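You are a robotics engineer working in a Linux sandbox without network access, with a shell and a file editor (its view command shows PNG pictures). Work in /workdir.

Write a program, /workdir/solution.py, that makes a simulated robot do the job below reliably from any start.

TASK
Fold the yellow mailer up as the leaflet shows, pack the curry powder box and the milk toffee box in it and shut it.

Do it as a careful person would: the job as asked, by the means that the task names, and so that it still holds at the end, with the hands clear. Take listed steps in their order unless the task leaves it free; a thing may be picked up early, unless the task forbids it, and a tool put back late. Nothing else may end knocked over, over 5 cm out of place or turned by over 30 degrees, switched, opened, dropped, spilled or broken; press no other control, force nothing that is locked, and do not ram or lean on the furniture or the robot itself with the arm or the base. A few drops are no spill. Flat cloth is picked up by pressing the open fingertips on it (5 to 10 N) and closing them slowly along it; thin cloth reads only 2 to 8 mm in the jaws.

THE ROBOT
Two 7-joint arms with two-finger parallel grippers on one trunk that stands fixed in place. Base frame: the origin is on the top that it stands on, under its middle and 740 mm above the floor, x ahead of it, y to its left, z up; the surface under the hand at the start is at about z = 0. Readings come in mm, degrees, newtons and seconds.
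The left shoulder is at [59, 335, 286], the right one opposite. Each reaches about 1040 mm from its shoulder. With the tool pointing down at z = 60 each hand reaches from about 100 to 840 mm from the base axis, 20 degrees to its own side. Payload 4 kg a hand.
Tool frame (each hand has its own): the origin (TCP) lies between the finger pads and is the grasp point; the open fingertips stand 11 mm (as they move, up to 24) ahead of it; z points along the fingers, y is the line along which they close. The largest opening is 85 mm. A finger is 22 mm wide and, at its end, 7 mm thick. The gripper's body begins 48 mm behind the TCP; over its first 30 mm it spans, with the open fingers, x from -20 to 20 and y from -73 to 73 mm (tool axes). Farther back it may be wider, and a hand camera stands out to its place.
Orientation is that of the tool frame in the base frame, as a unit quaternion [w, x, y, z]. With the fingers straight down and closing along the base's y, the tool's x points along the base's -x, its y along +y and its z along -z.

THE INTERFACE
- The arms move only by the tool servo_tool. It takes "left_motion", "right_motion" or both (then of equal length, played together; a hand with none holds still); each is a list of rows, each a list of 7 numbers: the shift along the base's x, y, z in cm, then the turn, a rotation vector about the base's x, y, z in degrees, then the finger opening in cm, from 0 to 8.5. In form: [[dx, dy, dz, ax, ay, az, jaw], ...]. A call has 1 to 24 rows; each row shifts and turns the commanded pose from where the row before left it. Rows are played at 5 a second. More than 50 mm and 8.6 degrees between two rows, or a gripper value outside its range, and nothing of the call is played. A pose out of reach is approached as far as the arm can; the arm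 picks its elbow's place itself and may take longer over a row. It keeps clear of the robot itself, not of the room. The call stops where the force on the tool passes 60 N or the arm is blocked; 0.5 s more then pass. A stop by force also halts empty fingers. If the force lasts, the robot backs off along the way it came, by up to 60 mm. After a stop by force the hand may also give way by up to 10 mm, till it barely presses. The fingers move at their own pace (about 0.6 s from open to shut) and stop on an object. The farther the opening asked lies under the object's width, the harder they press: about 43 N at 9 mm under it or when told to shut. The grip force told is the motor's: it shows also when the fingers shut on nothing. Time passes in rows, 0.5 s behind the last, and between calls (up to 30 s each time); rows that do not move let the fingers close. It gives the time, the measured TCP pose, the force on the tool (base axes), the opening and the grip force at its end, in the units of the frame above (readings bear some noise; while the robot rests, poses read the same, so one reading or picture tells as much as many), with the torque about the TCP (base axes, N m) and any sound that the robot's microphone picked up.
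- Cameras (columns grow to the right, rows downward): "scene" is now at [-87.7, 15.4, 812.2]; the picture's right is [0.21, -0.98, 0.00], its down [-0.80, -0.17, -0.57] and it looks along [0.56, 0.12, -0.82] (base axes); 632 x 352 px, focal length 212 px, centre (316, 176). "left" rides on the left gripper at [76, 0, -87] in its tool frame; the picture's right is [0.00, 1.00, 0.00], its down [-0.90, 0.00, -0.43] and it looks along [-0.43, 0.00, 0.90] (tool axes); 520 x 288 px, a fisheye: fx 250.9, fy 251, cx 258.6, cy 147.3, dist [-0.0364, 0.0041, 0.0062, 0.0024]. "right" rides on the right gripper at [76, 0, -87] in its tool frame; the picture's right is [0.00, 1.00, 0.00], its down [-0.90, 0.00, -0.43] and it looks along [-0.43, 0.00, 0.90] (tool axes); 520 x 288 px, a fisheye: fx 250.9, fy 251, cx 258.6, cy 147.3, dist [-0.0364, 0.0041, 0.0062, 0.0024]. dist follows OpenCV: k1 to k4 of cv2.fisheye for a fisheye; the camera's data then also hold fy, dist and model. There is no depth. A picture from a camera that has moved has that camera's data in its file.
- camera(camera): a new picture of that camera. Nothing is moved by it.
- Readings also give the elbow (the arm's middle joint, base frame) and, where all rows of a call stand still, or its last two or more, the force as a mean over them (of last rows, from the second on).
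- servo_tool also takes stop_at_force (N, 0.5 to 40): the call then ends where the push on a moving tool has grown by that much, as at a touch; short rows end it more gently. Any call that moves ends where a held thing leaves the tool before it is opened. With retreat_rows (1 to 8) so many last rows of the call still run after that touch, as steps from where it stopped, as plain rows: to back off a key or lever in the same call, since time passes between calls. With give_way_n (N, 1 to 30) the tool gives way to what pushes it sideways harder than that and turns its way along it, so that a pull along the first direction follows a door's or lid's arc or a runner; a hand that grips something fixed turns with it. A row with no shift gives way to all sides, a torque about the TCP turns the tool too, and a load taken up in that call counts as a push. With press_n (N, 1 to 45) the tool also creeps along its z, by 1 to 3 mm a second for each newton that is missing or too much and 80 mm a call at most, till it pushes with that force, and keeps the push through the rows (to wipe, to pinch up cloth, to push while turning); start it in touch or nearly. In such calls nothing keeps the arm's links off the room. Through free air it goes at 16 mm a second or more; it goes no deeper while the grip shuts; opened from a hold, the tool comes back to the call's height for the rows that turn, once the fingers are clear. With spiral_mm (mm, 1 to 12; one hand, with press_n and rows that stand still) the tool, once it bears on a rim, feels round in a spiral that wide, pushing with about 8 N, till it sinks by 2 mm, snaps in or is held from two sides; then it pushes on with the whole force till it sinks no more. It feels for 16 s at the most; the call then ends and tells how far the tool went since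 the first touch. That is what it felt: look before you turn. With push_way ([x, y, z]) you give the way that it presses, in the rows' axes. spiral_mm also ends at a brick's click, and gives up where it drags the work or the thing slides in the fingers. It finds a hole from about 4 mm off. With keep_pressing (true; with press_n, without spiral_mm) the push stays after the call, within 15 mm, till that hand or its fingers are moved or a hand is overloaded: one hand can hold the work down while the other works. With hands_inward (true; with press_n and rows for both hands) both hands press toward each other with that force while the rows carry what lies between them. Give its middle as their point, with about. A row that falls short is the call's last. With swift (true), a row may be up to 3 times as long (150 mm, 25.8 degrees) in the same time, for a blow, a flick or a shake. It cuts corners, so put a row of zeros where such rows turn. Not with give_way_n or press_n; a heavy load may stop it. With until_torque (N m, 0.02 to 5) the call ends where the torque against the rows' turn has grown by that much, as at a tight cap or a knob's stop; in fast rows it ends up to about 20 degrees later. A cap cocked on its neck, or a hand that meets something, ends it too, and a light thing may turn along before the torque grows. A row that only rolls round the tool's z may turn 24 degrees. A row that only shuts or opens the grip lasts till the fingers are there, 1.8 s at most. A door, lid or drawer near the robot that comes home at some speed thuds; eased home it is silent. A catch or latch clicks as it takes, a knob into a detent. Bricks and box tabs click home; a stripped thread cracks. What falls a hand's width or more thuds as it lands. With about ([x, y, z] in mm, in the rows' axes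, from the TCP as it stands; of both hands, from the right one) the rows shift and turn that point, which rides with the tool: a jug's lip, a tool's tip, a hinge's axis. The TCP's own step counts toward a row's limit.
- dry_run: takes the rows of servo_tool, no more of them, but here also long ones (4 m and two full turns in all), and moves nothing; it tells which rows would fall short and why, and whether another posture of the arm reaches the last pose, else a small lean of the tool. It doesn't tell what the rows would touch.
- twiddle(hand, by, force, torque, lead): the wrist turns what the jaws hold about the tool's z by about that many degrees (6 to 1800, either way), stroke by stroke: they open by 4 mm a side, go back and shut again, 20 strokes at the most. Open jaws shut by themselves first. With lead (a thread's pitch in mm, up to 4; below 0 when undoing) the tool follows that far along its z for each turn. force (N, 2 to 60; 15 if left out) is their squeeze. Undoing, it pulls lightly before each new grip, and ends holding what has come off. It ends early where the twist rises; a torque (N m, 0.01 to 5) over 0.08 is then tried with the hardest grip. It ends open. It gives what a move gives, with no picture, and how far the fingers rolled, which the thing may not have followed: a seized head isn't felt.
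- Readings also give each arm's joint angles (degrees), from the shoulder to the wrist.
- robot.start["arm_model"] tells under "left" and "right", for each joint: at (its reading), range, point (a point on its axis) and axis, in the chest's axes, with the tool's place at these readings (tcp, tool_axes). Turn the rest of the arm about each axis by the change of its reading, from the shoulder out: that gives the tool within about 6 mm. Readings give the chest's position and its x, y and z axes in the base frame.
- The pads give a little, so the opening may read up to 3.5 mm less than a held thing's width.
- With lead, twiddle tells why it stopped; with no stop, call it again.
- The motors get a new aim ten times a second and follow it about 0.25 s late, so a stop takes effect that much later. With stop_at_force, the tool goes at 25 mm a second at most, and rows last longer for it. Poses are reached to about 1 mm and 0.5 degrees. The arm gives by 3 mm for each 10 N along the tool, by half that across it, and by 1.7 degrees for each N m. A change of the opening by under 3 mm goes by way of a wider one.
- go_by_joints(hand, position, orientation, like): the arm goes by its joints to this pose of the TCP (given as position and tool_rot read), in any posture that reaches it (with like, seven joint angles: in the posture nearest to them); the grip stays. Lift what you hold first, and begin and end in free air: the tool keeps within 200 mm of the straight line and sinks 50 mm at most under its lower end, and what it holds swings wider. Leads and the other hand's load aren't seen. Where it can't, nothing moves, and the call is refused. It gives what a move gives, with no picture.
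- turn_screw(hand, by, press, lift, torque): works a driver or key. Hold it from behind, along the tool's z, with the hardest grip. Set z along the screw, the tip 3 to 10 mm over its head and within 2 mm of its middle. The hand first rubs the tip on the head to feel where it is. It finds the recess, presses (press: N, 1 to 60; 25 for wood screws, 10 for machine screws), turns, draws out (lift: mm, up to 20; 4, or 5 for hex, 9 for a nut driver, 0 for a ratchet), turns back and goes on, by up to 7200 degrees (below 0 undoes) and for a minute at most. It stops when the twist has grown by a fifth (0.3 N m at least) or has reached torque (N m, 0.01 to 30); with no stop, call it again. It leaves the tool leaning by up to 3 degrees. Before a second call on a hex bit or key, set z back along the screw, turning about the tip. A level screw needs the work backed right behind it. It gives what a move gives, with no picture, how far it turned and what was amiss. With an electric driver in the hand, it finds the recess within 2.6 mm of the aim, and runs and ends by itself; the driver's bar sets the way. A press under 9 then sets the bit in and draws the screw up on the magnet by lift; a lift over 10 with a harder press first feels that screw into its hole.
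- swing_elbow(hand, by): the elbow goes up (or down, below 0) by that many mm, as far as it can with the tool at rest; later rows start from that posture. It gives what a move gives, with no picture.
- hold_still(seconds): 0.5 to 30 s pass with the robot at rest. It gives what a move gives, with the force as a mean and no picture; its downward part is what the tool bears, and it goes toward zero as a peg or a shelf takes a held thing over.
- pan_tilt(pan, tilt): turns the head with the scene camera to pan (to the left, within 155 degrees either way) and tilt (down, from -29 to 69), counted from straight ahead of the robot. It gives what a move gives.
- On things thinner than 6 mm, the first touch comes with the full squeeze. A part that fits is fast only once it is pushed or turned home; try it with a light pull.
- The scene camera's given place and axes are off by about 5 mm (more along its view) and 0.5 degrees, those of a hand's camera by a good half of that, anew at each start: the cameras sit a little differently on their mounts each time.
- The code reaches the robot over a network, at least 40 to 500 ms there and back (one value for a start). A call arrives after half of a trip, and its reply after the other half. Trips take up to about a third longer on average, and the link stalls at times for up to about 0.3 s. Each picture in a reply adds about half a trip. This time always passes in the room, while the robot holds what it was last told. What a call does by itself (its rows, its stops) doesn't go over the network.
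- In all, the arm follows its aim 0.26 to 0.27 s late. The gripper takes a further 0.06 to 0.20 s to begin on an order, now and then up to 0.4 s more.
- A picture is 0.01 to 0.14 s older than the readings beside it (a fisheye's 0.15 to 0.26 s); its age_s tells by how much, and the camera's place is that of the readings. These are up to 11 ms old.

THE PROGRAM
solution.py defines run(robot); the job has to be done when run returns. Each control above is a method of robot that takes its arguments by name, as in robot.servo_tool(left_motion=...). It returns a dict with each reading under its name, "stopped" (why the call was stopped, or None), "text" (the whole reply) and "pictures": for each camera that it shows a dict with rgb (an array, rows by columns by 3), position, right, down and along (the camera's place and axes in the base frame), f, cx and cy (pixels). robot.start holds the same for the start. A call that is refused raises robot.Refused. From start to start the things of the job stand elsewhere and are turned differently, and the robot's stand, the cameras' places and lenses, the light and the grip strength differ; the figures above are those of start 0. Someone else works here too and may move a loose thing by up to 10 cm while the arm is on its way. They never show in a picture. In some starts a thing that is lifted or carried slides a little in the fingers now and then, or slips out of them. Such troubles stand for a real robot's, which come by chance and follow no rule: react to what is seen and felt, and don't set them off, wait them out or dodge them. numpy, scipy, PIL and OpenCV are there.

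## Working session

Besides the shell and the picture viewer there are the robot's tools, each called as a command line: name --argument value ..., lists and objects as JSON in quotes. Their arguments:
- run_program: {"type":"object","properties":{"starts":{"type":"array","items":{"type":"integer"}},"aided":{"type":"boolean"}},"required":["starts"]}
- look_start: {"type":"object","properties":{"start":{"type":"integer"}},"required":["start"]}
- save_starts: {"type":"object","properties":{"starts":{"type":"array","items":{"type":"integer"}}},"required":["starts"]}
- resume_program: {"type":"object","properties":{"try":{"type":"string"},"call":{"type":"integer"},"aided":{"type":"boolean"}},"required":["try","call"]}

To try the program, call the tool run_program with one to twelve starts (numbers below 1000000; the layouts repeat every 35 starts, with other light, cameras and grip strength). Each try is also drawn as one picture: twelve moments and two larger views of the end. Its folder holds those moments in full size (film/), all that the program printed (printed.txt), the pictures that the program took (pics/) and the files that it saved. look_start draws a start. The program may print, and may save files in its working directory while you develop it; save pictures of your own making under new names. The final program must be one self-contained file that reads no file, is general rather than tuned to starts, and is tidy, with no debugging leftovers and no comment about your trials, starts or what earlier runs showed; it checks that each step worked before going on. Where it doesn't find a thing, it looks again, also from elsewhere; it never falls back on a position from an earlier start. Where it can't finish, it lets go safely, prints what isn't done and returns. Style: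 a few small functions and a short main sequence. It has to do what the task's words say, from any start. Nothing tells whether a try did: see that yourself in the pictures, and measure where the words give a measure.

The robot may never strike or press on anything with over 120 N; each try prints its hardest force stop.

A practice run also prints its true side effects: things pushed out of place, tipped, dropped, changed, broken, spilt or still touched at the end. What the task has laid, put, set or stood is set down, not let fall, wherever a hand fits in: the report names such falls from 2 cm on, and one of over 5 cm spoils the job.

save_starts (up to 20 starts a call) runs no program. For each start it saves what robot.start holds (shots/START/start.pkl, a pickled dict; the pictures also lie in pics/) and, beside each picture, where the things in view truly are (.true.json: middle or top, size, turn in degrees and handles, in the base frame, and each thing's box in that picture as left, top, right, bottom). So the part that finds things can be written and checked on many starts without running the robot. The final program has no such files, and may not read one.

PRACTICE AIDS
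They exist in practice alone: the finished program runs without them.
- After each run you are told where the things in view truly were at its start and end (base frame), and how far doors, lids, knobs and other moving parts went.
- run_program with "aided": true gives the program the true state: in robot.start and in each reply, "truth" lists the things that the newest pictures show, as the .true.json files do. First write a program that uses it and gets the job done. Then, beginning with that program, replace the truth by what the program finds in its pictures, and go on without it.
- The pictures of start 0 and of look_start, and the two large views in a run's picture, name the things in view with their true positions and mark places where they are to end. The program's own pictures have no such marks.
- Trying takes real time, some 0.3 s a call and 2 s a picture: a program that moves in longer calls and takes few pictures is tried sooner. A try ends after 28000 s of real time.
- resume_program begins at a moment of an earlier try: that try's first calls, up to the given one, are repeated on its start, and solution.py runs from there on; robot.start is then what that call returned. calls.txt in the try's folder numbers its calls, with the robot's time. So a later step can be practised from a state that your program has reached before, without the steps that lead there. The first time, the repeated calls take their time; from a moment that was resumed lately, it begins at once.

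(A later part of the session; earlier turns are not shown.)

run_program --starts '[50,54,58,68,37,35,57,36,41,44,51,55]' --aided true

```text
start 50: the program ran to its end; ended at 3208 s after 1523 calls; force stops 0; side effects: none; picture: runs/089_start50/film.png
truly, at the start (base frame, mm): yellow mailer middle [92.0, -134.0, 2.0], turned -90.0 degrees; curry powder box middle [230.0, 150.0, 9.0], turned -115.0 degrees; yellow mailer inside top [96.0, -134.0, 3.0], turned -90.0 degrees; milk toffee box middle [201.0, -301.0, 9.0], turned -126.0 degrees; leaflet middle [454.0, -70.0, 133.0], turned -90.0 degrees; leaflet middle [661.0, -70.0, 133.0], turned 90.0 degrees; yellow mailer tuck flap middle [332.0, -135.0, 2.0], turned to -0.0 degrees (shut 90.0, open 0.0); yellow mailer left lid wing middle [255.0, -35.0, 2.0], turned to 0.0 degrees (shut 90.0, open 0.0); yellow mailer lid middle [255.0, -134.0, 2.0], turned to -0.0 degrees (shut 90.0, open 0.0); yellow mailer right lid wing middle [255.0, -234.0, 2.0], turned to 0.0 degrees (shut 90.0, open 0.0); dough roll middle [255.0, -750.0, 32.0], turned -90.0 degrees; yellow mailer back wall middle [175.0, -134.0, 2.0], turned to -0.0 degrees (shut 90.0, open 0.0); yellow mailer left back ear middle [173.0, -27.0, 2.0], turned to 0.0 degrees (shut 90.0, open 0.0); dough saucer middle [255.0, -750.0, 3.0], turned -90.0 degrees; yellow mailer right back ear middle [173.0, -242.0, 2.0], turned to 0.0 degrees (shut 90.0, open 0.0); steel barrel middle [140.0, -650.0, 35.0], turned -90.0 degrees
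truly, at the end (base frame, mm): steel barrel middle [140.0, -650.0, 35.0], turned -90.0 degrees; dough roll middle [255.0, -750.0, 32.0], turned -90.0 degrees; brass die middle [140.0, -760.0, 11.0], turned -90.0 degrees; ring cradle middle [20.0, -710.0, 7.0], turned -86.0 degrees; dough saucer middle [255.0, -750.0, 3.0], turned -90.0 degrees; press stand middle [180.0, -950.0, 103.0], turned -90.0 degrees
truly, parts that move: yellow mailer tuck flap turns from 90 (shut) to 0 (open) degrees: -0 at the start, -12.9 to 115.9 on the way, 87.8 at the end; yellow mailer left lid wing turns from 90 (shut) to 0 (open) degrees: 0 at the start, -3.2 to 167.6 on the way, 96.4 at the end; yellow mailer lid turns from 90 (shut) to 0 (open) degrees: -0 at the start, -7.6 to 91.8 on the way, 91.8 at the end; yellow mailer right lid wing turns from 90 (shut) to 0 (open) degrees: 0 at the start, -6.3 to 166.2 on the way, 95.3 at the end; yellow mailer back wall turns from 90 (shut) to 0 (open) degrees: -0 at the start, -0.1 to 150.1 on the way, 90.9 at the end; yellow mailer left back ear turns from 90 (shut) to 0 (open) degrees: 0 at the start, -33.7 to 168.4 on the way, 89.4 at the end; yellow mailer right back ear turns from 90 (shut) to 0 (open) degrees: 0 at the start, -33.7 to 170.6 on the way, 89.4 at the end; yellow mailer right inner wall turns from 90 (shut) to 0 (open) degrees: -0 at the start, -0 to 135.1 on the way, 90.9 at the end

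start 54: the program ran to its end; ended at 3700 s after 1719 calls; force stops 0; side effects: none; picture: runs/089_start54/film.png
truly, at the start (base frame, mm): yellow mailer middle [83.0, 163.0, 2.0], turned -78.0 degrees; curry powder box middle [285.0, 420.0, 9.0], turned -114.0 degrees; yellow mailer inside top [87.0, 163.0, 3.0], turned -78.0 degrees; milk toffee box middle [49.0, -218.0, 9.0], turned 113.0 degrees; leaflet middle [454.0, 130.0, 133.0], turned -90.0 degrees; yellow mailer right lid wing middle [263.0, 98.0, 2.0], turned to 0.0 degrees (shut 90.0, open 0.0); yellow mailer right back ear middle [184.0, 74.0, 2.0], turned to 0.0 degrees (shut 90.0, open 0.0); yellow mailer tuck flap middle [318.0, 211.0, 2.0], turned to -0.0 degrees (shut 90.0, open 0.0); yellow mailer lid middle [242.0, 195.0, 2.0], turned to -0.0 degrees (shut 90.0, open 0.0); leaflet middle [661.0, 130.0, 133.0], turned 90.0 degrees; yellow mailer right inner wall middle [121.0, -19.0, 2.0], turned to -0.0 degrees (shut 90.0, open 0.0); yellow mailer right wall top middle [114.0, 13.0, 2.0], turned to -0.0 degrees (shut 90.0, open 0.0); yellow mailer right outer wall middle [107.0, 46.0, 2.0], turned to -0.0 degrees (shut 90.0, open 0.0); yellow mailer back wall middle [164.0, 179.0, 2.0], turned to -0.0 degrees (shut 90.0, open 0.0)
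truly, at the end (base frame, mm): yellow mailer inside top [308.0, -277.0, 3.0], turned 47.0 degrees; press stand middle [180.0, -750.0, 103.0], turned -90.0 degrees; dough roll middle [255.0, -550.0, 32.0], turned -90.0 degrees; brass die middle [140.0, -560.0, 11.0], turned -90.0 degrees; dough saucer middle [255.0, -550.0, 3.0], turned -90.0 degrees; leaflet middle [429.0, -750.0, 133.0], turned -90.0 degrees; steel barrel middle [140.0, -450.0, 35.0], turned -90.0 degrees; ring cradle middle [20.0, -510.0, 7.0], turned -86.0 degrees
truly, parts that move: yellow mailer right lid wing turns from 90 (shut) to 0 (open) degrees: 0 at the start, -5.4 to 170.2 on the way, 96.8 at the end; yellow mailer right back ear turns from 90 (shut) to 0 (open) degrees: 0 at the start, -32.5 to 170.2 on the way, 89.4 at the end; yellow mailer tuck flap turns from 90 (shut) to 0 (open) degrees: -0 at the start, -12.4 to 116 on the way, 87.6 at the end; yellow mailer lid turns from 90 (shut) to 0 (open) degrees: -0 at the start, -6.7 to 91.9 on the way, 91.9 at the end; yellow mailer right inner wall turns from 90 (shut) to 0 (open) degrees: -0 at the start, -0 to 137.3 on the way, 93.5 at the end; yellow mailer right wall top turns from 90 (shut) to 0 (open) degrees: -0 at the start, -0.3 to 93.9 on the way, 85.8 at the end; yellow mailer right outer wall turns from 90 (shut) to 0 (open) degrees: -0 at the start, -0.1 to 90.5 on the way, 89.6 at the end; yellow mailer back wall turns from 90 (shut) to 0 (open) degrees: -0 at the start, -0 to 149.7 on the way, 90.7 at the end

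start 58: the program ran to its end; ended at 2679 s after 1295 calls; force stops 1, the hardest at 60 N; side effects: none; picture: runs/089_start58/film.png
truly, at the start (base frame, mm): yellow mailer middle [197.0, -58.0, 2.0], turned 111.0 degrees; curry powder box middle [234.0, -411.0, 9.0], turned -158.0 degrees; yellow mailer inside top [193.0, -59.0, 3.0], turned 111.0 degrees; milk toffee box middle [59.0, 191.0, 9.0], turned -74.0 degrees; yellow mailer left inner wall middle [263.0, -231.0, 2.0], turned to -0.0 degrees (shut 90.0, open 0.0); yellow mailer front wall middle [273.0, -28.0, 2.0], turned to 0.0 degrees (shut 90.0, open 0.0); yellow mailer left front ear middle [310.0, -129.0, 2.0], turned to -0.0 degrees (shut 90.0, open 0.0); yellow mailer left wall top middle [251.0, -200.0, 2.0], turned to -0.0 degrees (shut 90.0, open 0.0); yellow mailer left outer wall middle [239.0, -169.0, 2.0], turned to -0.0 degrees (shut 90.0, open 0.0); yellow mailer right front ear middle [233.0, 72.0, 2.0], turned to -0.0 degrees (shut 90.0, open 0.0); yellow mailer left back ear middle [160.0, -187.0, 2.0], turned to 0.0 degrees (shut 90.0, open 0.0)
truly, at the end (base frame, mm): press stand middle [70.0, 800.0, 103.0], turned 90.0 degrees; dough roll middle [-5.0, 600.0, 32.0], turned 90.0 degrees; steel barrel middle [110.0, 500.0, 35.0], turned 90.0 degrees; ring cradle middle [230.0, 560.0, 7.0], turned 94.0 degrees; dough saucer middle [-5.0, 600.0, 3.0], turned 90.0 degrees; leaflet middle [-179.0, 800.0, 133.0], turned 90.0 degrees
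truly, parts that move: yellow mailer left inner wall turns from 90 (shut) to 0 (open) degrees: -0 at the start, -0.1 to 136.7 on the way, 91.7 at the end; yellow mailer front wall turns from 90 (shut) to 0 (open) degrees: 0 at the start, 0 to 161.8 on the way, 90.2 at the end; yellow mailer left front ear turns from 90 (shut) to 0 (open) degrees: -0 at the start, -78.9 to 158.3 on the way, 89.4 at the end; yellow mailer left wall top turns from 90 (shut) to 0 (open) degrees: -0 at the start, -0 to 92.9 on the way, 87.6 at the end; yellow mailer left outer wall turns from 90 (shut) to 0 (open) degrees: -0 at the start, -0.2 to 90.5 on the way, 89.5 at the end; yellow mailer right front ear turns from 90 (shut) to 0 (open) degrees: -0 at the start, -78.9 to 161.9 on the way, 89.4 at the end; yellow mailer left back ear turns from 90 (shut) to 0 (open) degrees: 0 at the start, -27.6 to 171.1 on the way, 89.4 at the end; yellow mailer right outer wall turns from 90 (shut) to 0 (open) degrees: -0 at the start, -0.1 to 90.5 on the way, 89.5 at the end

start 68: the program ran to its end; ended at 3247 s after 1471 calls; force stops 0; side effects: none; picture: runs/089_start68/film.png
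truly, at the start (base frame, mm): yellow mailer middle [164.0, 2.0, 2.0], turned 114.0 degrees; curry powder box middle [173.0, 344.0, 9.0], turned 18.0 degrees; yellow mailer inside top [160.0, 0.0, 3.0], turned 114.0 degrees; milk toffee box middle [192.0, -334.0, 9.0], turned 81.0 degrees; leaflet middle [443.0, 32.0, 133.0], turned -93.0 degrees; yellow mailer left front ear middle [281.0, -64.0, 2.0], turned to -0.0 degrees (shut 90.0, open 0.0); yellow mailer left inner wall middle [240.0, -168.0, 2.0], turned to -0.0 degrees (shut 90.0, open 0.0); leaflet middle [661.0, 30.0, 133.0], turned 90.0 degrees; yellow mailer left wall top middle [226.0, -138.0, 2.0], turned to -0.0 degrees (shut 90.0, open 0.0); yellow mailer left outer wall middle [212.0, -107.0, 2.0], turned to -0.0 degrees (shut 90.0, open 0.0); yellow mailer front wall middle [239.0, 35.0, 2.0], turned to 0.0 degrees (shut 90.0, open 0.0); yellow mailer left back ear middle [134.0, -129.0, 2.0], turned to 0.0 degrees (shut 90.0, open 0.0); pan support middle [902.0, 298.0, 11.0], turned 100.0 degrees
truly, at the end (base frame, mm): yellow mailer middle [317.0, -460.0, 2.0], turned 1.0 degrees; curry powder box middle [361.0, -455.0, 12.0], turned -89.0 degrees; milk toffee box middle [284.0, -452.0, 12.0], turned 91.0 degrees; dough roll middle [255.0, -650.0, 32.0], turned -90.0 degrees; steel barrel middle [137.0, -552.0, 35.0], turned -89.0 degrees; brass die middle [140.0, -660.0, 11.0], turned -90.0 degrees; dough saucer middle [255.0, -650.0, 3.0], turned -90.0 degrees; yellow mailer left wall top middle [232.0, -461.0, 63.0], turned to 86.3 degrees (shut 90.0, open 0.0); press stand middle [180.0, -850.0, 103.0], turned -90.0 degrees; ring cradle middle [20.0, -610.0, 7.0], turned -86.0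 degrees; yellow mailer left outer wall middle [229.0, -461.0, 32.0], turned to 89.5 degrees (shut 90.0, open 0.0); yellow mailer left inner wall middle [236.0, -461.0, 33.0], turned to 93.0 degrees (shut 90.0, open 0.0); yellow mailer left lid wing middle [242.0, -452.0, 40.0], turned to 96.0 degrees (shut 90.0, open 0.0); yellow mailer front wall middle [318.0, -511.0, 32.0], turned to 90.1 degrees (shut 90.0, open 0.0); yellow mailer tuck flap middle [318.0, -505.0, 35.0], turned to 81.9 degrees (shut 90.0, open 0.0); yellow mailer lid middle [317.0, -451.0, 62.0], turned to 96.9 degrees (shut 90.0, open 0.0)
truly, parts that move: yellow mailer left front ear turns from 90 (shut) to 0 (open) degrees: -0 at the start, -78.8 to 157.4 on the way, 89.4 at the end; yellow mailer left inner wall turns from 90 (shut) to 0 (open) degrees: -0 at the start, -0 to 132.8 on the way, 93 at the end; yellow mailer left wall top turns from 90 (shut) to 0 (open) degrees: -0 at the start, -0.3 to 92.8 on the way, 86.3 at the end; yellow mailer left outer wall turns from 90 (shut) to 0 (open) degrees: -0 at the start, -0.3 to 90.5 on the way, 89.5 at the end; yellow mailer front wall turns from 90 (shut) to 0 (open) degrees: 0 at the start, 0 to 161.5 on the way, 90.1 at the end; yellow mailer left back ear turns from 90 (shut) to 0 (open) degrees: 0 at the start, -26.6 to 168.5 on the way, 89.4 at the end; yellow mailer right front ear turns from 90 (shut) to 0 (open) degrees: -0 at the start, -78.8 to 164 on the way, 89.4 at the end; yellow mailer back wall turns from 90 (shut) to 0 (open) degrees: -0 at the start, -0.1 to 147.7 on the way, 83.4 at the end

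start 37: the program ran to its end; ended at 2405 s after 1176 calls; force stops 0; side effects: none; picture: runs/089_start37/film.png
truly, at the start (base frame, mm): yellow mailer middle [494.0, 417.0, 2.0], turned 62.0 degrees; curry powder box middle [858.0, 375.0, 9.0], turned 176.0 degrees; yellow mailer inside top [490.0, 419.0, 3.0], turned 62.0 degrees; milk toffee box middle [304.0, 313.0, 9.0], turned -95.0 degrees; yellow mailer right lid wing middle [398.0, 582.0, 2.0], turned to 0.0 degrees (shut 90.0, open 0.0); yellow mailer right back ear middle [474.0, 550.0, 2.0], turned to 0.0 degrees (shut 90.0, open 0.0); leaflet middle [530.0, 46.0, 133.0], turned 180.0 degrees; yellow mailer lid middle [351.0, 494.0, 2.0], turned to -0.0 degrees (shut 90.0, open 0.0); yellow mailer tuck flap middle [283.0, 530.0, 2.0], turned to -0.0 degrees (shut 90.0, open 0.0); yellow mailer back wall middle [421.0, 456.0, 2.0], turned to -0.0 degrees (shut 90.0, open 0.0); yellow mailer right outer wall middle [550.0, 522.0, 2.0], turned to -0.0 degrees (shut 90.0, open 0.0); yellow mailer right wall top middle [566.0, 552.0, 2.0], turned to -0.0 degrees (shut 90.0, open 0.0); yellow mailer right inner wall middle [582.0, 581.0, 2.0], turned to -0.0 degrees (shut 90.0, open 0.0); yellow mailer left lid wing middle [303.0, 407.0, 2.0], turned to 0.0 degrees (shut 90.0, open 0.0); yellow mailer left back ear middle [372.0, 361.0, 2.0], turned to 0.0 degrees (shut 90.0, open 0.0); leaflet middle [530.0, -162.0, 133.0], turned 0.0 degrees
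truly, at the end (base frame, mm): wide pierced sleeve middle [195.0, -455.0, 38.0], turned 0.0 degrees
truly, parts that move: yellow mailer right lid wing turns from 90 (shut) to 0 (open) degrees: 0 at the start, 0 to 167.1 on the way, 96 at the end; yellow mailer right back ear turns from 90 (shut) to 0 (open) degrees: 0 at the start, -31.1 to 170.8 on the way, 89.5 at the end; yellow mailer lid turns from 90 (shut) to 0 (open) degrees: -0 at the start, -2.6 to 91.4 on the way, 91.4 at the end; yellow mailer tuck flap turns from 90 (shut) to 0 (open) degrees: -0 at the start, -11.5 to 117.8 on the way, 88.2 at the end; yellow mailer back wall turns from 90 (shut) to 0 (open) degrees: -0 at the start, -0.2 to 149.4 on the way, 91.3 at the end; yellow mailer right outer wall turns from 90 (shut) to 0 (open) degrees: -0 at the start, -0 to 90.5 on the way, 89.6 at the end; yellow mailer right wall top turns from 90 (shut) to 0 (open) degrees: -0 at the start, -0.3 to 89.4 on the way, 84.2 at the end; yellow mailer right inner wall turns from 90 (shut) to 0 (open) degrees: -0 at the start, -0.6 to 136.3 on the way, 95.1 at the end

start 35: the program ran to its end; ended at 2815 s after 1394 calls; force stops 1, the hardest at 60 N; side effects: none; picture: runs/089_start35/film.png
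truly, at the start (base frame, mm): yellow mailer middle [608.0, 417.0, 2.0], turned 174.0 degrees; curry powder box middle [795.0, 200.0, 9.0], turned -25.0 degrees; yellow mailer inside top [607.0, 413.0, 3.0], turned 174.0 degrees; milk toffee box middle [302.0, 297.0, 9.0], turned -159.0 degrees; yellow mailer right inner wall middle [423.0, 438.0, 2.0], turned to 0.0 degrees (shut 90.0, open 0.0); heat shield middle [325.0, -340.0, 46.0], turned 0.0 degrees; yellow mailer right front ear middle [510.0, 509.0, 2.0], turned to -0.0 degrees (shut 90.0, open 0.0); yellow mailer right wall top middle [456.0, 434.0, 2.0], turned to 0.0 degrees (shut 90.0, open 0.0); yellow mailer right outer wall middle [489.0, 430.0, 2.0], turned to -0.0 degrees (shut 90.0, open 0.0); stove tank middle [530.0, -425.0, 101.0], turned 0.0 degrees; yellow mailer right back ear middle [492.0, 349.0, 2.0], turned to -0.0 degrees (shut 90.0, open 0.0); wide pierced sleeve middle [195.0, -455.0, 38.0], turned 0.0 degrees; yellow mailer front wall middle [617.0, 499.0, 2.0], turned to 0.0 degrees (shut 90.0, open 0.0); leaflet middle [530.0, -162.0, 133.0], turned 0.0 degrees; yellow mailer back wall middle [599.0, 336.0, 2.0], turned to 0.1 degrees (shut 90.0, open 0.0); yellow mailer right lid wing middle [491.0, 267.0, 2.0], turned to -0.0 degrees (shut 90.0, open 0.0)
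truly, at the end (base frame, mm): wide pierced sleeve middle [195.0, -455.0, 38.0], turned 0.0 degrees
truly, parts that move: yellow mailer right inner wall turns from 90 (shut) to 0 (open) degrees: 0 at the start, 0 to 135.6 on the way, 92.7 at the end; yellow mailer right front ear turns from 90 (shut) to 0 (open) degrees: -0 at the start, -77.6 to 165.7 on the way, 89.4 at the end; yellow mailer right wall top turns from 90 (shut) to 0 (open) degrees: 0 at the start, -0.9 to 91.5 on the way, 86.6 at the end; yellow mailer right outer wall turns from 90 (shut) to 0 (open) degrees: -0 at the start, -0 to 90.5 on the way, 89.6 at the end; yellow mailer right back ear turns from 90 (shut) to 0 (open) degrees: -0 at the start, -27.8 to 169.8 on the way, 89.4 at the end; yellow mailer front wall turns from 90 (shut) to 0 (open) degrees: 0 at the start, 0 to 161 on the way, 89.3 at the end; yellow mailer back wall turns from 90 (shut) to 0 (open) degrees: 0.1 at the start, -0.1 to 148.4 on the way, 91.1 at the end; yellow mailer right lid wing turns from 90 (shut) to 0 (open) degrees: -0 at the start, -0 to 166.5 on the way, 95.1 at the end

start 57: the program ran to its end; ended at 2677 s after 1286 calls; force stops 0; side effects: none; picture: runs/089_start57/film.png
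truly, at the start (base frame, mm): yellow mailer middle [504.0, 444.0, 2.0], turned -170.0 degrees; curry powder box middle [846.0, 289.0, 9.0], turned 12.0 degrees; yellow mailer inside top [504.0, 440.0, 3.0], turned -170.0 degrees; milk toffee box middle [271.0, 282.0, 9.0], turned -29.0 degrees; yellow mailer front wall middle [490.0, 524.0, 2.0], turned to 0.0 degrees (shut 90.0, open 0.0); yellow mailer right front ear middle [384.0, 505.0, 2.0], turned to -0.0 degrees (shut 90.0, open 0.0); leaflet middle [530.0, 46.0, 133.0], turned -180.0 degrees; yellow mailer right outer wall middle [386.0, 424.0, 2.0], turned to -0.0 degrees (shut 90.0, open 0.0); yellow mailer right wall top middle [353.0, 418.0, 2.0], turned to -0.0 degrees (shut 90.0, open 0.0); yellow mailer right inner wall middle [320.0, 413.0, 2.0], turned to -0.0 degrees (shut 90.0, open 0.0); yellow mailer left front ear middle [596.0, 541.0, 2.0], turned to -0.0 degrees (shut 90.0, open 0.0); yellow mailer right back ear middle [411.0, 346.0, 2.0], turned to 0.0 degrees (shut 90.0, open 0.0); yellow mailer back wall middle [517.0, 363.0, 2.0], turned to -0.0 degrees (shut 90.0, open 0.0); leaflet middle [530.0, -161.0, 133.0], turned 0.0 degrees; yellow mailer left outer wall middle [621.0, 464.0, 2.0], turned to -0.0 degrees (shut 90.0, open 0.0); yellow mailer left wall top middle [654.0, 469.0, 2.0], turned to -0.0 degrees (shut 90.0, open 0.0)
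truly, at the end (base frame, mm): yellow mailer right wall top middle [330.0, 494.0, 63.0], turned to 87.1 degrees (shut 90.0, open 0.0); wide pierced sleeve middle [195.0, -455.0, 38.0], turned 0.0 degrees; yellow mailer right outer wall middle [327.0, 494.0, 32.0], turned to 89.5 degrees (shut 90.0, open 0.0); yellow mailer right inner wall middle [334.0, 494.0, 33.0], turned to 92.2 degrees (shut 90.0, open 0.0); yellow mailer lid middle [415.0, 488.0, 60.0], turned to 92.6 degrees (shut 90.0, open 0.0); yellow mailer front wall middle [418.0, 541.0, 32.0], turned to 89.7 degrees (shut 90.0, open 0.0)
truly, parts that move: yellow mailer front wall turns from 90 (shut) to 0 (open) degrees: 0 at the start, 0 to 161 on the way, 89.7 at the end; yellow mailer right front ear turns from 90 (shut) to 0 (open) degrees: -0 at the start, -77.7 to 168.3 on the way, 89.4 at the end; yellow mailer right outer wall turns from 90 (shut) to 0 (open) degrees: -0 at the start, -0.1 to 90.5 on the way, 89.5 at the end; yellow mailer right wall top turns from 90 (shut) to 0 (open) degrees: -0 at the start, -1.3 to 91.8 on the way, 87.1 at the end; yellow mailer right inner wall turns from 90 (shut) to 0 (open) degrees: -0 at the start, -0.1 to 139.2 on the way, 92.2 at the end; yellow mailer left front ear turns from 90 (shut) to 0 (open) degrees: -0 at the start, -77.7 to 160.9 on the way, 89.4 at the end; yellow mailer right back ear turns from 90 (shut) to 0 (open) degrees: 0 at the start, -31 to 172 on the way, 89.5 at the end; yellow mailer back wall turns from 90 (shut) to 0 (open) degrees: -0 at the start, -0 to 149.4 on the way, 90 at the end

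start 36: the program ran to its end; ended at 2231 s after 1137 calls; force stops 0; side effects: none; picture: runs/089_start36/film.png
truly, at the start (base frame, mm): yellow mailer middle [209.0, 39.0, 2.0], turned 96.0 degrees; curry powder box middle [188.0, -357.0, 9.0], turned 165.0 degrees; yellow mailer inside top [205.0, 38.0, 3.0], turned 96.0 degrees; milk toffee box middle [214.0, 454.0, 9.0], turned 40.0 degrees; yellow mailer left front ear middle [300.0, -59.0, 2.0], turned to -0.0 degrees (shut 90.0, open 0.0); yellow mailer front wall middle [290.0, 48.0, 2.0], turned to 0.0 degrees (shut 90.0, open 0.0); yellow mailer left outer wall middle [221.0, -79.0, 2.0], turned to -0.0 degrees (shut 90.0, open 0.0); yellow mailer left wall top middle [225.0, -113.0, 2.0], turned to -0.0 degrees (shut 90.0, open 0.0); yellow mailer left inner wall middle [229.0, -146.0, 2.0], turned to -0.0 degrees (shut 90.0, open 0.0); yellow mailer right front ear middle [277.0, 155.0, 2.0], turned to -0.0 degrees (shut 90.0, open 0.0); yellow mailer left back ear middle [140.0, -77.0, 2.0], turned to 0.0 degrees (shut 90.0, open 0.0); yellow mailer back wall middle [127.0, 30.0, 2.0], turned to -0.0 degrees (shut 90.0, open 0.0); yellow mailer right outer wall middle [196.0, 157.0, 2.0], turned to -0.0 degrees (shut 90.0, open 0.0); yellow mailer right inner wall middle [188.0, 224.0, 2.0], turned to -0.0 degrees (shut 90.0, open 0.0); yellow mailer right wall top middle [192.0, 191.0, 2.0], turned to -0.0 degrees (shut 90.0, open 0.0)
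truly, at the end (base frame, mm): steel barrel middle [110.0, 600.0, 35.0], turned 90.0 degrees; brass die middle [110.0, 710.0, 11.0], turned 90.0 degrees; ring cradle middle [230.0, 660.0, 7.0], turned 94.0 degrees; dough roll middle [-5.0, 700.0, 32.0], turned 90.0 degrees; dough saucer middle [-5.0, 700.0, 3.0], turned 90.0 degrees; press stand middle [70.0, 900.0, 103.0], turned 90.0 degrees
truly, parts that move: yellow mailer left front ear turns from 90 (shut) to 0 (open) degrees: -0 at the start, -77.6 to 160.9 on the way, 89.4 at the end; yellow mailer front wall turns from 90 (shut) to 0 (open) degrees: 0 at the start, 0 to 161 on the way, 89.7 at the end; yellow mailer left outer wall turns from 90 (shut) to 0 (open) degrees: -0 at the start, -0.2 to 90.5 on the way, 89.5 at the end; yellow mailer left wall top turns from 90 (shut) to 0 (open) degrees: -0 at the start, -0 to 92.6 on the way, 87.9 at the end; yellow mailer left inner wall turns from 90 (shut) to 0 (open) degrees: -0 at the start, -0 to 135.4 on the way, 91.5 at the end; yellow mailer right front ear turns from 90 (shut) to 0 (open) degrees: -0 at the start, -77.6 to 157.2 on the way, 89.4 at the end; yellow mailer left back ear turns from 90 (shut) to 0 (open) degrees: 0 at the start, -27.8 to 170.3 on the way, 89.4 at the end; yellow mailer back wall turns from 90 (shut) to 0 (open) degrees: -0 at the start, -0 to 148.4 on the way, 90.7 at the end

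start 41: the program ran to its end; ended at 2626 s after 1303 calls; force stops 0; side effects: none; picture: runs/089_start41/film.png
truly, at the start (base frame, mm): yellow mailer middle [557.0, 417.0, 2.0], turned -163.0 degrees; curry powder box middle [828.0, 441.0, 9.0], turned 41.0 degrees; yellow mailer inside top [558.0, 413.0, 3.0], turned -163.0 degrees; milk toffee box middle [316.0, 311.0, 9.0], turned -67.0 degrees; leaflet middle [530.0, 46.0, 133.0], turned 180.0 degrees; yellow mailer right lid wing middle [509.0, 233.0, 2.0], turned to 0.0 degrees (shut 90.0, open 0.0); yellow mailer right front ear middle [431.0, 463.0, 2.0], turned to -0.0 degrees (shut 90.0, open 0.0); leaflet middle [530.0, -162.0, 133.0], turned 0.0 degrees; yellow mailer tuck flap middle [626.0, 188.0, 2.0], turned to -0.0 degrees (shut 90.0, open 0.0); yellow mailer right outer wall middle [443.0, 383.0, 2.0], turned to -0.0 degrees (shut 90.0, open 0.0); yellow mailer right wall top middle [411.0, 373.0, 2.0], turned to -0.0 degrees (shut 90.0, open 0.0); yellow mailer front wall middle [534.0, 495.0, 2.0], turned to 0.0 degrees (shut 90.0, open 0.0); yellow mailer right inner wall middle [379.0, 364.0, 2.0], turned to -0.0 degrees (shut 90.0, open 0.0); yellow mailer right back ear middle [477.0, 309.0, 2.0], turned to 0.0 degrees (shut 90.0, open 0.0); yellow mailer lid middle [604.0, 262.0, 2.0], turned to -0.0 degrees (shut 90.0, open 0.0); yellow mailer back wall middle [581.0, 338.0, 2.0], turned to -0.0 degrees (shut 90.0, open 0.0)
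truly, at the end (base frame, mm): wide pierced sleeve middle [195.0, -455.0, 38.0], turned 0.0 degrees
truly, parts that move: yellow mailer right lid wing turns from 90 (shut) to 0 (open) degrees: 0 at the start, 0 to 165 on the way, 93.9 at the end; yellow mailer right front ear turns from 90 (shut) to 0 (open) degrees: -0 at the start, -76.2 to 165.9 on the way, 89.4 at the end; yellow mailer tuck flap turns from 90 (shut) to 0 (open) degrees: -0 at the start, -12.4 to 116.2 on the way, 88.1 at the end; yellow mailer right outer wall turns from 90 (shut) to 0 (open) degrees: -0 at the start, -0 to 90.5 on the way, 89.5 at the end; yellow mailer right wall top turns from 90 (shut) to 0 (open) degrees: -0 at the start, -0.3 to 93.6 on the way, 88.1 at the end; yellow mailer front wall turns from 90 (shut) to 0 (open) degrees: 0 at the start, 0 to 160.5 on the way, 89 at the end; yellow mailer right inner wall turns from 90 (shut) to 0 (open) degrees: -0 at the start, -0 to 131.1 on the way, 91.2 at the end; yellow mailer right back ear turns from 90 (shut) to 0 (open) degrees: 0 at the start, -29.8 to 172 on the way, 89.4 at the end

start 44: the program ran to its end; ended at 2517 s after 1264 calls; force stops 1, the hardest at 60 N; side effects: none; picture: runs/089_start44/film.png
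truly, at the start (base frame, mm): yellow mailer middle [605.0, 432.0, 2.0], turned -138.0 degrees; curry powder box middle [882.0, 366.0, 9.0], turned -32.0 degrees; yellow mailer inside top [607.0, 429.0, 3.0], turned -138.0 degrees; milk toffee box middle [199.0, 357.0, 9.0], turned -169.0 degrees; leaflet middle [549.0, 59.0, 133.0], turned 179.0 degrees; leaflet middle [530.0, -162.0, 133.0], turned 0.0 degrees; yellow mailer right front ear middle [471.0, 421.0, 2.0], turned to -0.0 degrees (shut 90.0, open 0.0); yellow mailer front wall middle [550.0, 493.0, 2.0], turned to 0.0 degrees (shut 90.0, open 0.0); yellow mailer right inner wall middle [466.0, 309.0, 2.0], turned to -0.0 degrees (shut 90.0, open 0.0); yellow mailer right outer wall middle [516.0, 353.0, 2.0], turned to -0.0 degrees (shut 90.0, open 0.0); yellow mailer right lid wing middle [639.0, 245.0, 2.0], turned to 0.0 degrees (shut 90.0, open 0.0); yellow mailer right wall top middle [491.0, 330.0, 2.0], turned to -0.0 degrees (shut 90.0, open 0.0); yellow mailer right back ear middle [578.0, 301.0, 2.0], turned to 0.0 degrees (shut 90.0, open 0.0); yellow mailer left front ear middle [631.0, 564.0, 2.0], turned to -0.0 degrees (shut 90.0, open 0.0); yellow mailer back wall middle [659.0, 371.0, 2.0], turned to -0.0 degrees (shut 90.0, open 0.0); yellow mailer left outer wall middle [693.0, 512.0, 2.0], turned to -0.0 degrees (shut 90.0, open 0.0)
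truly, at the end (base frame, mm): yellow mailer right wall top middle [287.0, 480.0, 63.0], turned to 88.0 degrees (shut 90.0, open 0.0); wide pierced sleeve middle [195.0, -455.0, 38.0], turned 0.0 degrees; yellow mailer right outer wall middle [284.0, 481.0, 32.0], turned to 89.5 degrees (shut 90.0, open 0.0); yellow mailer right inner wall middle [291.0, 479.0, 33.0], turned to 91.3 degrees (shut 90.0, open 0.0); yellow mailer front wall middle [382.0, 511.0, 32.0], turned to 90.0 degrees (shut 90.0, open 0.0); yellow mailer lid middle [368.0, 452.0, 60.0], turned to 99.4 degrees (shut 90.0, open 0.0); yellow mailer tuck flap middle [380.0, 504.0, 31.0], turned to 79.3 degrees (shut 90.0, open 0.0)
truly, parts that move: yellow mailer right front ear turns from 90 (shut) to 0 (open) degrees: -0 at the start, -76.4 to 168.1 on the way, 89.4 at the end; yellow mailer front wall turns from 90 (shut) to 0 (open) degrees: 0 at the start, 0 to 160.6 on the way, 90 at the end; yellow mailer right inner wall turns from 90 (shut) to 0 (open) degrees: -0 at the start, -0 to 138.5 on the way, 91.3 at the end; yellow mailer right outer wall turns from 90 (shut) to 0 (open) degrees: -0 at the start, -0 to 90.5 on the way, 89.5 at the end; yellow mailer right lid wing turns from 90 (shut) to 0 (open) degrees: 0 at the start, -2 to 159.4 on the way, 91.4 at the end; yellow mailer right wall top turns from 90 (shut) to 0 (open) degrees: -0 at the start, -0.3 to 92.7 on the way, 88 at the end; yellow mailer right back ear turns from 90 (shut) to 0 (open) degrees: 0 at the start, -28.4 to 170.1 on the way, 89.4 at the end; yellow mailer left front ear turns from 90 (shut) to 0 (open) degrees: -0 at the start, -76.4 to 158.7 on the way, 89.4 at the end

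start 51: the program ran to its end; ended at 2929 s after 1295 calls; force stops 0; side effects: none; picture: runs/089_start51/film.png
truly, at the start (base frame, mm): yellow mailer middle [516.0, 400.0, 2.0], turned 145.0 degrees; curry powder box middle [832.0, 425.0, 9.0], turned 157.0 degrees; yellow mailer inside top [514.0, 397.0, 3.0], turned 145.0 degrees; milk toffee box middle [233.0, 448.0, 9.0], turned 138.0 degrees; yellow mailer right front ear middle [474.0, 528.0, 2.0], turned to -0.0 degrees (shut 90.0, open 0.0); yellow mailer right wall top middle [391.0, 488.0, 2.0], turned to -0.0 degrees (shut 90.0, open 0.0); yellow mailer right outer wall middle [418.0, 468.0, 2.0], turned to -0.0 degrees (shut 90.0, open 0.0); yellow mailer right inner wall middle [364.0, 507.0, 2.0], turned to -0.0 degrees (shut 90.0, open 0.0); yellow mailer front wall middle [563.0, 467.0, 2.0], turned to 0.0 degrees (shut 90.0, open 0.0); leaflet middle [530.0, 46.0, 133.0], turned 180.0 degrees; yellow mailer right back ear middle [382.0, 396.0, 2.0], turned to 0.0 degrees (shut 90.0, open 0.0); yellow mailer tuck flap middle [379.0, 204.0, 2.0], turned to -0.0 degrees (shut 90.0, open 0.0); yellow mailer back wall middle [469.0, 333.0, 2.0], turned to -0.0 degrees (shut 90.0, open 0.0); yellow mailer left front ear middle [650.0, 405.0, 2.0], turned to -0.0 degrees (shut 90.0, open 0.0); leaflet middle [530.0, -162.0, 133.0], turned 0.0 degrees; yellow mailer left lid wing middle [504.0, 210.0, 2.0], turned to 0.0 degrees (shut 90.0, open 0.0)
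truly, at the end (base frame, mm): wide pierced sleeve middle [195.0, -455.0, 38.0], turned 0.0 degrees; yellow mailer right wall top middle [416.0, 471.0, 63.0], turned to 89.1 degrees (shut 90.0, open 0.0)
truly, parts that move: yellow mailer right front ear turns from 90 (shut) to 0 (open) degrees: -0 at the start, -75.4 to 166.2 on the way, 89.4 at the end; yellow mailer right wall top turns from 90 (shut) to 0 (open) degrees: -0 at the start, -0.1 to 94.4 on the way, 89.1 at the end; yellow mailer right outer wall turns from 90 (shut) to 0 (open) degrees: -0 at the start, -0 to 90.5 on the way, 89.5 at the end; yellow mailer right inner wall turns from 90 (shut) to 0 (open) degrees: -0 at the start, -0 to 135 on the way, 90.3 at the end; yellow mailer front wall turns from 90 (shut) to 0 (open) degrees: 0 at the start, 0 to 160.3 on the way, 89.9 at the end; yellow mailer right back ear turns from 90 (shut) to 0 (open) degrees: 0 at the start, -27.9 to 171.7 on the way, 89.4 at the end; yellow mailer tuck flap turns from 90 (shut) to 0 (open) degrees: -0 at the start, -11.1 to 119.8 on the way, 86.3 at the end; yellow mailer back wall turns from 90 (shut) to 0 (open) degrees: -0 at the start, -0 to 148.5 on the way, 83.4 at the end

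start 55: the program ran to its end; ended at 3025 s after 1347 calls; force stops 0; side effects: none; picture: runs/089_start55/film.png
truly, at the start (base frame, mm): yellow mailer middle [530.0, 431.0, 2.0], turned 168.0 degrees; curry powder box middle [785.0, 269.0, 9.0], turned -51.0 degrees; yellow mailer inside top [529.0, 427.0, 3.0], turned 168.0 degrees; milk toffee box middle [226.0, 331.0, 9.0], turned 114.0 degrees; leaflet middle [530.0, 46.0, 133.0], turned 180.0 degrees; yellow mailer right front ear middle [441.0, 531.0, 2.0], turned to -0.0 degrees (shut 90.0, open 0.0); yellow mailer front wall middle [546.0, 511.0, 2.0], turned to 0.0 degrees (shut 90.0, open 0.0); yellow mailer right outer wall middle [414.0, 455.0, 2.0], turned to -0.0 degrees (shut 90.0, open 0.0); yellow mailer right wall top middle [380.0, 462.0, 2.0], turned to -0.0 degrees (shut 90.0, open 0.0); yellow mailer right inner wall middle [348.0, 468.0, 2.0], turned to -0.0 degrees (shut 90.0, open 0.0); yellow mailer right back ear middle [409.0, 374.0, 2.0], turned to 0.0 degrees (shut 90.0, open 0.0); yellow mailer back wall middle [514.0, 350.0, 2.0], turned to -0.0 degrees (shut 90.0, open 0.0); yellow mailer tuck flap middle [482.0, 197.0, 2.0], turned to -0.0 degrees (shut 90.0, open 0.0); yellow mailer left front ear middle [652.0, 488.0, 2.0], turned to -0.0 degrees (shut 90.0, open 0.0); yellow mailer left outer wall middle [647.0, 407.0, 2.0], turned to -0.0 degrees (shut 90.0, open 0.0); leaflet middle [530.0, -162.0, 133.0], turned 0.0 degrees
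truly, at the end (base frame, mm): wide pierced sleeve middle [195.0, -455.0, 38.0], turned 0.0 degrees
truly, parts that move: yellow mailer right front ear turns from 90 (shut) to 0 (open) degrees: -0 at the start, -76 to 165.2 on the way, 89.5 at the end; yellow mailer front wall turns from 90 (shut) to 0 (open) degrees: 0 at the start, 0 to 160.5 on the way, 89.8 at the end; yellow mailer right outer wall turns from 90 (shut) to 0 (open) degrees: -0 at the start, -0.1 to 90.5 on the way, 89.7 at the end; yellow mailer right wall top turns from 90 (shut) to 0 (open) degrees: -0 at the start, -0 to 82.8 on the way, 77.8 at the end; yellow mailer right inner wall turns from 90 (shut) to 0 (open) degrees: -0 at the start, -0 to 136.3 on the way, 101.3 at the end; yellow mailer right back ear turns from 90 (shut) to 0 (open) degrees: 0 at the start, -28.1 to 171.2 on the way, 89.4 at the end; yellow mailer back wall turns from 90 (shut) to 0 (open) degrees: -0 at the start, -0 to 148.6 on the way, 90.7 at the end; yellow mailer tuck flap turns from 90 (shut) to 0 (open) degrees: -0 at the start, -11.8 to 118.5 on the way, 87.5 at the end
```

```bash
cd /workdir; cat > ov.sh <<'E'
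# overview of a batch: ov.sh NNN
for r in runs/$1_start*; do echo "== ${r:9} $(grep -c ' AT ' $r/log.txt) steps, clicks $(grep -c click $r/log.txt), rows $(grep -c ' rows ' $r/log.txt)"; grep -E "^[a-zA-Z]|>>|refused" $r/log.txt | grep -v "click\|SURVEY\|^END" | cut -c1-${2:-130} | uniq -w60; grep LOOK $r/log.txt | tail -1 | sed 's/fe.=90\|be.=90\|o.=[89].//g; s/  */ /g' | cut -c1-170; done
E
chmod +x ov.sh; ./ov.sh 089
```

```text
== start35 20 steps, clicks 2, rows 16
>> stopped in row 15 (right hand): the force on the tool passed its limit at 60 N (the readings are from after the stop); the comm
packing: the curry powder box slipped out of the fingers
bending a wing: the wing jammed
1391 LOOK [580 278 421] F=91 B=90 L=92 T=84 w+=97 t+=82 i+=97 w-=92 t-=82 i-=97 | v2 s0.81 0s e(0.9,1.0,0.3)
== start36 17 steps, clicks 2, rows 23
1134 LOOK [225 -8 304] F=89 B=90 L=88 T=85 w+=98 t+=82 i+=97 w-=93 t-=82 i-=97 | v2 s0.80 1s e(1.2,0.7,-0.6)
== start37 17 steps, clicks 2, rows 5
1173 LOOK [562 335 422] F=91 B=91 L=91 T=84 w+=98 t+=82 i+=97 w-=94 t-=82 i-=97 | v2 s0.80 1s e(0.2,-0.7,0.6)
== start41 19 steps, clicks 2, rows 9
folding an ear: the ear jammed
1300 LOOK [563 344 65] F=89 B=90 L=92 T=83 w+=96 t+=82 i+=97 w-=97 t-=82 i-=97 | v2 s0.79 1s e(0.9,0.1,0.2)
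== start44 17 steps, clicks 2, rows 6
>> stopped (right hand): the force on the tool passed its limit at 60 N (the readings are from after the stop); the commanded pose
folding an ear: the milk toffee box slipped out of the fingers
1261 LOOK [372 461 -553] F=103 B=82 L=100 T=75 w+=92 t+=82 i+=97 w-=96 t-=82 i-=97 | v2 s0.70 1s e(1.4,1.1,0.1) !F=90
== start50 18 steps, clicks 2, rows 41
1520 LOOK [556 278 52] F=91 B=90 L=89 T=85 w+=96 t+=88 i+=92 w-=97 t-=82 i-=97 | v2 s0.79 2s e(-1.9,-0.4,-0.3)
== start51 19 steps, clicks 2, rows 4
>> right hand out of reach, approached as far as the arm can: row 15 (row 15: joint 7 at its end (1 is at the shoulder); short by 
folding an ear: the right hand fell short: joint 7 at its end (1 is at the shoulder)
>> right hand out of reach, approached as far as the arm can: row 1 (row 1: joint 7 at its end (1 is at the shoulder); short by 20
folding an ear: the right hand fell short: joint 7 at its end (1 is at the shoulder)
>> right hand out of reach, approached as far as the arm can: row 1 (row 1: joint 7 at its end (1 is at the shoulder); short by 20
1292 LOOK [474 408 494] F=96 B=83 L=93 T=79 w+=97 t+=82 i+=97 w-=94 t-=82 i-=97 | v2 s0.80 2s e(-0.2,-0.9,0.2) !F=90 !T=86
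== start54 19 steps, clicks 2, rows 39
shutting the lid: the lid jammed
after shutting the lid: the left hand fell short: there is no free way
shutting the lid: the fingers missed the front wall
1716 LOOK [311 -279 47] F=91 B=91 L=91 T=88 w+=98 t+=82 i+=97 w-=99 t-=82 i-=97 | v2 s0.80 0s e(-1.2,-0.8,-0.2)
== start55 21 steps, clicks 2, rows 9
packing: the curry powder box slipped out of the fingers
bending a wing: the wing jammed
1344 LOOK [583 266 419] F=91 B=90 L=92 T=83 w+=97 t+=82 i+=97 w-=95 t-=82 i-=97 | v2 s0.79 1s e(-0.7,-0.7,0.4)
== start57 20 steps, clicks 2, rows 8
bending a wing: the wing jammed
1283 LOOK [415 490 -543] F=92 B=90 L=92 T=88 w+=90 t+=82 i+=97 w-=96 t-=88 i-=92 | v2 s0.80 0s e(-1.4,0.2,-0.1)
== start58 20 steps, clicks 2, rows 32
>> stopped in row 1 (left hand): the force on the tool passed its limit at 60 N (the readings are from after the stop); the comman
bending a wing: the wing jammed
1292 LOOK [206 -62 297] F=90 B=83 L=101 T=88 w+=94 t+=82 i+=97 w-=95 t-=82 i-=97 | v2 s0.73 1s e(-1.1,1.1,0.6) !T=79
== start68 18 steps, clicks 2, rows 24
1468 LOOK [318 -458 1] F=90 B=83 L=97 T=76 w+=93 t+=82 i+=97 w-=97 t-=82 i-=97 | v2 s0.74 1s e(-0.8,-1.9,0.2) !T=82
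```

```bash
cd /workdir; for s in 44 51 58 68 57 37; do echo "== $s"; awk '/ AT shut/{p=1} p' runs/089_start$s/log.txt | grep -v "nudge_goods.*|$" | grep -v "touch.*|$" | grep -v LOOK | cut -c1-110 | head -24; done
```

```text
== 44
1196 AT shut lid [371 453 -547] 1 left [30 40 90] [0 51 180] [0 0 135] [0 -15 270] t=2378 cpu=7
1206 shut_lid R[1 62 15] f[0 1 0] | m[1 -3 -0 0]
1232 shut_lid L[-0 -8 89] f[0 -1 5] j47.5 | T=122 B=91 L=48 t+=88 m[-0 3 -0 0]
1233 shut_lid L[-0 -12 78] f[1 -3 6] j53.3 | T=116 L=59
1234 shut_lid L[-0 -16 68] f[0 -2 9] j62.0 | L=78 T=100
1235 touch L[-0 -16 67] f[2 -4 6] j61.5 | L=81
1237 shut_lid L[1 -15 89] f[-0 0 0] j58.7 | L=70 T=104 m[1 1 1 0]
1239 grip L[1 -18 83] f[-0 -1 -0] | B=83 L=90 T=88 m[1 -2 -5 0]
1242 touch L[-0 -25 60] f[0 -0 1] | L=99 T=79
1244 press_lid L[1 -25 90] f[-0 0 0] |
1245 let_go R[1 64 23] f[0 0 1] |
1246 let_go R[3 63 84] f[1 0 -0] | m[2 -5 -6 0]
END cpu 135
== 51
1225 AT shut lid [476 398 522] 1 left [30 40 90] [0 52 180] [0 0 135] [0 -15 270] t=2766 cpu=8
1235 shut_lid R[0 63 14] f[-0 -0 0] |
1262 shut_lid L[-2 -9 90] f[-1 -3 3] j47.0 | T=119 B=90 L=51 m[-1 1 0 0]
1263 shut_lid L[-0 -11 79] f[-2 -2 7] j53.8 | T=117 L=58
1264 shut_lid L[1 -14 70] f[1 -1 10] j63.0 | L=75 T=107
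1265 touch L[1 -16 68] f[2 -2 9] j62.1 | T=104
1267 shut_lid L[1 -14 91] f[-0 0 -1] j61.6 | L=66
1269 grip L[-2 -20 90] f[-3 -3 9] j33.3 | T=119 L=70 m[-1 2 -2 5]
1270 travel L[-5 -23 92][-0 -2 151] j33.3 | L=64 m[3 2 -17 0]
1271 travel L[-6 -26 94][-0 -1 137] j33.3 | m[7 -4 -31 0]
1272 touch L[-7 -29 72] f[0 -0 1] j24.2 | B=83 L=93 T=86 i-=91 m[8 -6 -30 0]
1274 press_lid L[-6 -29 100] f[0 0 -1] |
1275 let_go R[10 64 18] f[-0 0 0] |
1276 let_go R[10 64 85] f[0 0 1] | m[5 -11 -28 0]
END cpu 135
== 58
1228 AT shut lid [211 -59 299] 1 left [40 30 90] [0 52 0] [0 0 0] [0 -15 270] t=2541 cpu=7
1236 shut_lid R[1 63 14] f[-0 1 -0] | m[-1 -1 0 0]
1251 grip L[-34 -16 22] f[-1 1 4] | i+=91
1265 shut_lid L[1 -10 89] f[-0 -4 3] j47.1 | T=117 B=90 L=56 m[-1 4 1 0]
1266 shut_lid L[0 -9 79] f[-0 -3 7] j52.8 | L=59
1267 shut_lid L[0 -15 70] f[-1 -1 8] j61.8 | L=76 T=102
1268 touch L[1 -16 67] f[-1 -4 8] j61.2 | L=80 T=98
1270 shut_lid L[1 -14 89] f[-0 -0 0] j59.5 | L=72 T=104
1272 grip L[1 -17 85] f[-0 -0 1] | B=83 L=87 T=90 m[-1 0 -0 0]
1274 touch L[0 -25 60] f[1 -1 2] | L=99 T=79
1276 press_lid L[0 -25 90] f[1 0 0] |
1277 let_go R[1 66 19] f[-0 1 0] |
1278 let_go R[1 66 85] f[-1 0 0] | m[-1 -3 -0 0]
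END cpu 117
== 68
1383 AT shut lid [314 -459 -2] 1 right [-30 30 90] [0 51 0] [0 0 0] [0 -15 270] t=3049 cpu=9
1393 shut_lid L[-0 65 15] f[0 -0 0] |
1420 shut_lid R[1 -10 91] f[-0 -2 4] j47.6 | T=118 B=90 L=50 m[1 2 0 0]
1421 shut_lid R[0 -11 78] f[-0 -4 7] j52.8 | L=60
1422 shut_lid R[0 -15 70] f[-1 -3 11] j61.0 | L=76 T=107
1423 touch R[1 -17 68] f[-1 -3 8] j60.5 | T=100
1425 shut_lid R[2 -14 92] f[-1 -1 -1] j58.9 | L=66 T=106
1427 grip R[1 -18 91] f[-3 -2 11] j26.1 | T=122 L=72 m[1 1 0 7]
1428 travel R[2 -21 93][-0 -3 0] j26.1 | L=68 m[2 1 0 5]
1429 travel R[2 -25 93][-0 -2 0] j26.4 | L=64 i+=91 m[2 1 0 1]
1430 touch R[4 -31 76] f[0 -10 7] j13.8 | B=83 T=97 L=89
1431 grip R[4 -30 77] f[-1 1 1] | T=89
1433 press_lid R[5 -32 105] f[0 -1 0] |
1434 let_go L[-0 67 20] f[-1 -1 0] |
1435 let_go L[-1 68 86] f[-0 1 -0] | m[3 -2 2 0]
1436 rows L[137 230 396] f[1 0 -1] |
1451 AT pres home [318 -459 1] 1 right [0 0 0] t=3196 cpu=0
1456 touch R[-1 -25 60] f[-0 -1 1] | L=99 T=79
1458 press_lid R[0 -25 90] f[-0 0 -0] | L=97 T=82
END cpu 145
== 57
1216 AT shut lid [414 490 -543] 1 left [30 40 90] [0 54 180] [0 0 135] [0 -15 270] t=2527 cpu=6
1226 shut_lid R[0 63 13] f[0 1 -0] |
1253 shut_lid L[0 -9 94] f[-0 -3 3] j43.5 | T=119 B=90 L=52 m[-2 3 -0 0]
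1254 shut_lid L[-0 -9 78] f[1 -3 7] j52.7 | L=59
1255 shut_lid L[-0 -17 67] f[0 -3 7] j61.2 | L=81 T=98 t+=87
1257 touch L[-0 -17 65] f[-0 -3 2] j58.8 | L=86 T=94
1259 shut_lid L[2 -14 95] f[-0 -1 -0] j59.4 | m[-2 1 1 0]
1264 touch L[0 -25 61] f[1 -1 2] | L=93 T=87
1266 press_lid L[0 -26 90] f[0 -1 0] |
1267 let_go R[-1 65 20] f[-1 0 0] |
1268 let_go R[-2 64 87] f[0 1 1] |
END cpu 111
== 37
1106 AT shut lid [565 334 423] 1 left [-30 40 90] [0 53 0] [0 0 0] [0 -15 270] t=2256 cpu=8
1115 shut_lid R[-1 63 14] f[0 -0 -1] |
1140 grip L[-7 -11 295] f[0 0 -0] j57.9 | i-=91
1144 shut_lid L[1 -10 90] f[0 -4 3] j47.6 | B=90 T=118 L=58 m[-0 4 0 0]
1145 shut_lid L[-0 -9 78] f[0 -3 5] j53.1 |
1146 shut_lid L[0 -16 69] f[-1 -4 7] j60.7 | L=78 T=100
1147 touch L[0 -15 69] f[1 -0 1] j75.1 | L=75 m[0 1 1 0]
1148 grip L[1 -15 71] f[0 -2 6] j62.3 | T=108 t+=84
1149 shut_lid L[1 -14 93] f[0 0 0] j59.0 | L=68 T=105 m[0 3 0 0]
1152 travel L[1 -25 85][0 -0 -0] | L=74 T=102
1153 touch L[-0 -25 60] f[-2 2 11] | L=91 T=88
1155 press_lid L[-0 -25 84] f[0 0 0] |
1156 let_go R[-1 64 21] f[0 1 0] |
1157 let_go R[-2 65 85] f[-0 0 0] |
END cpu 109
```

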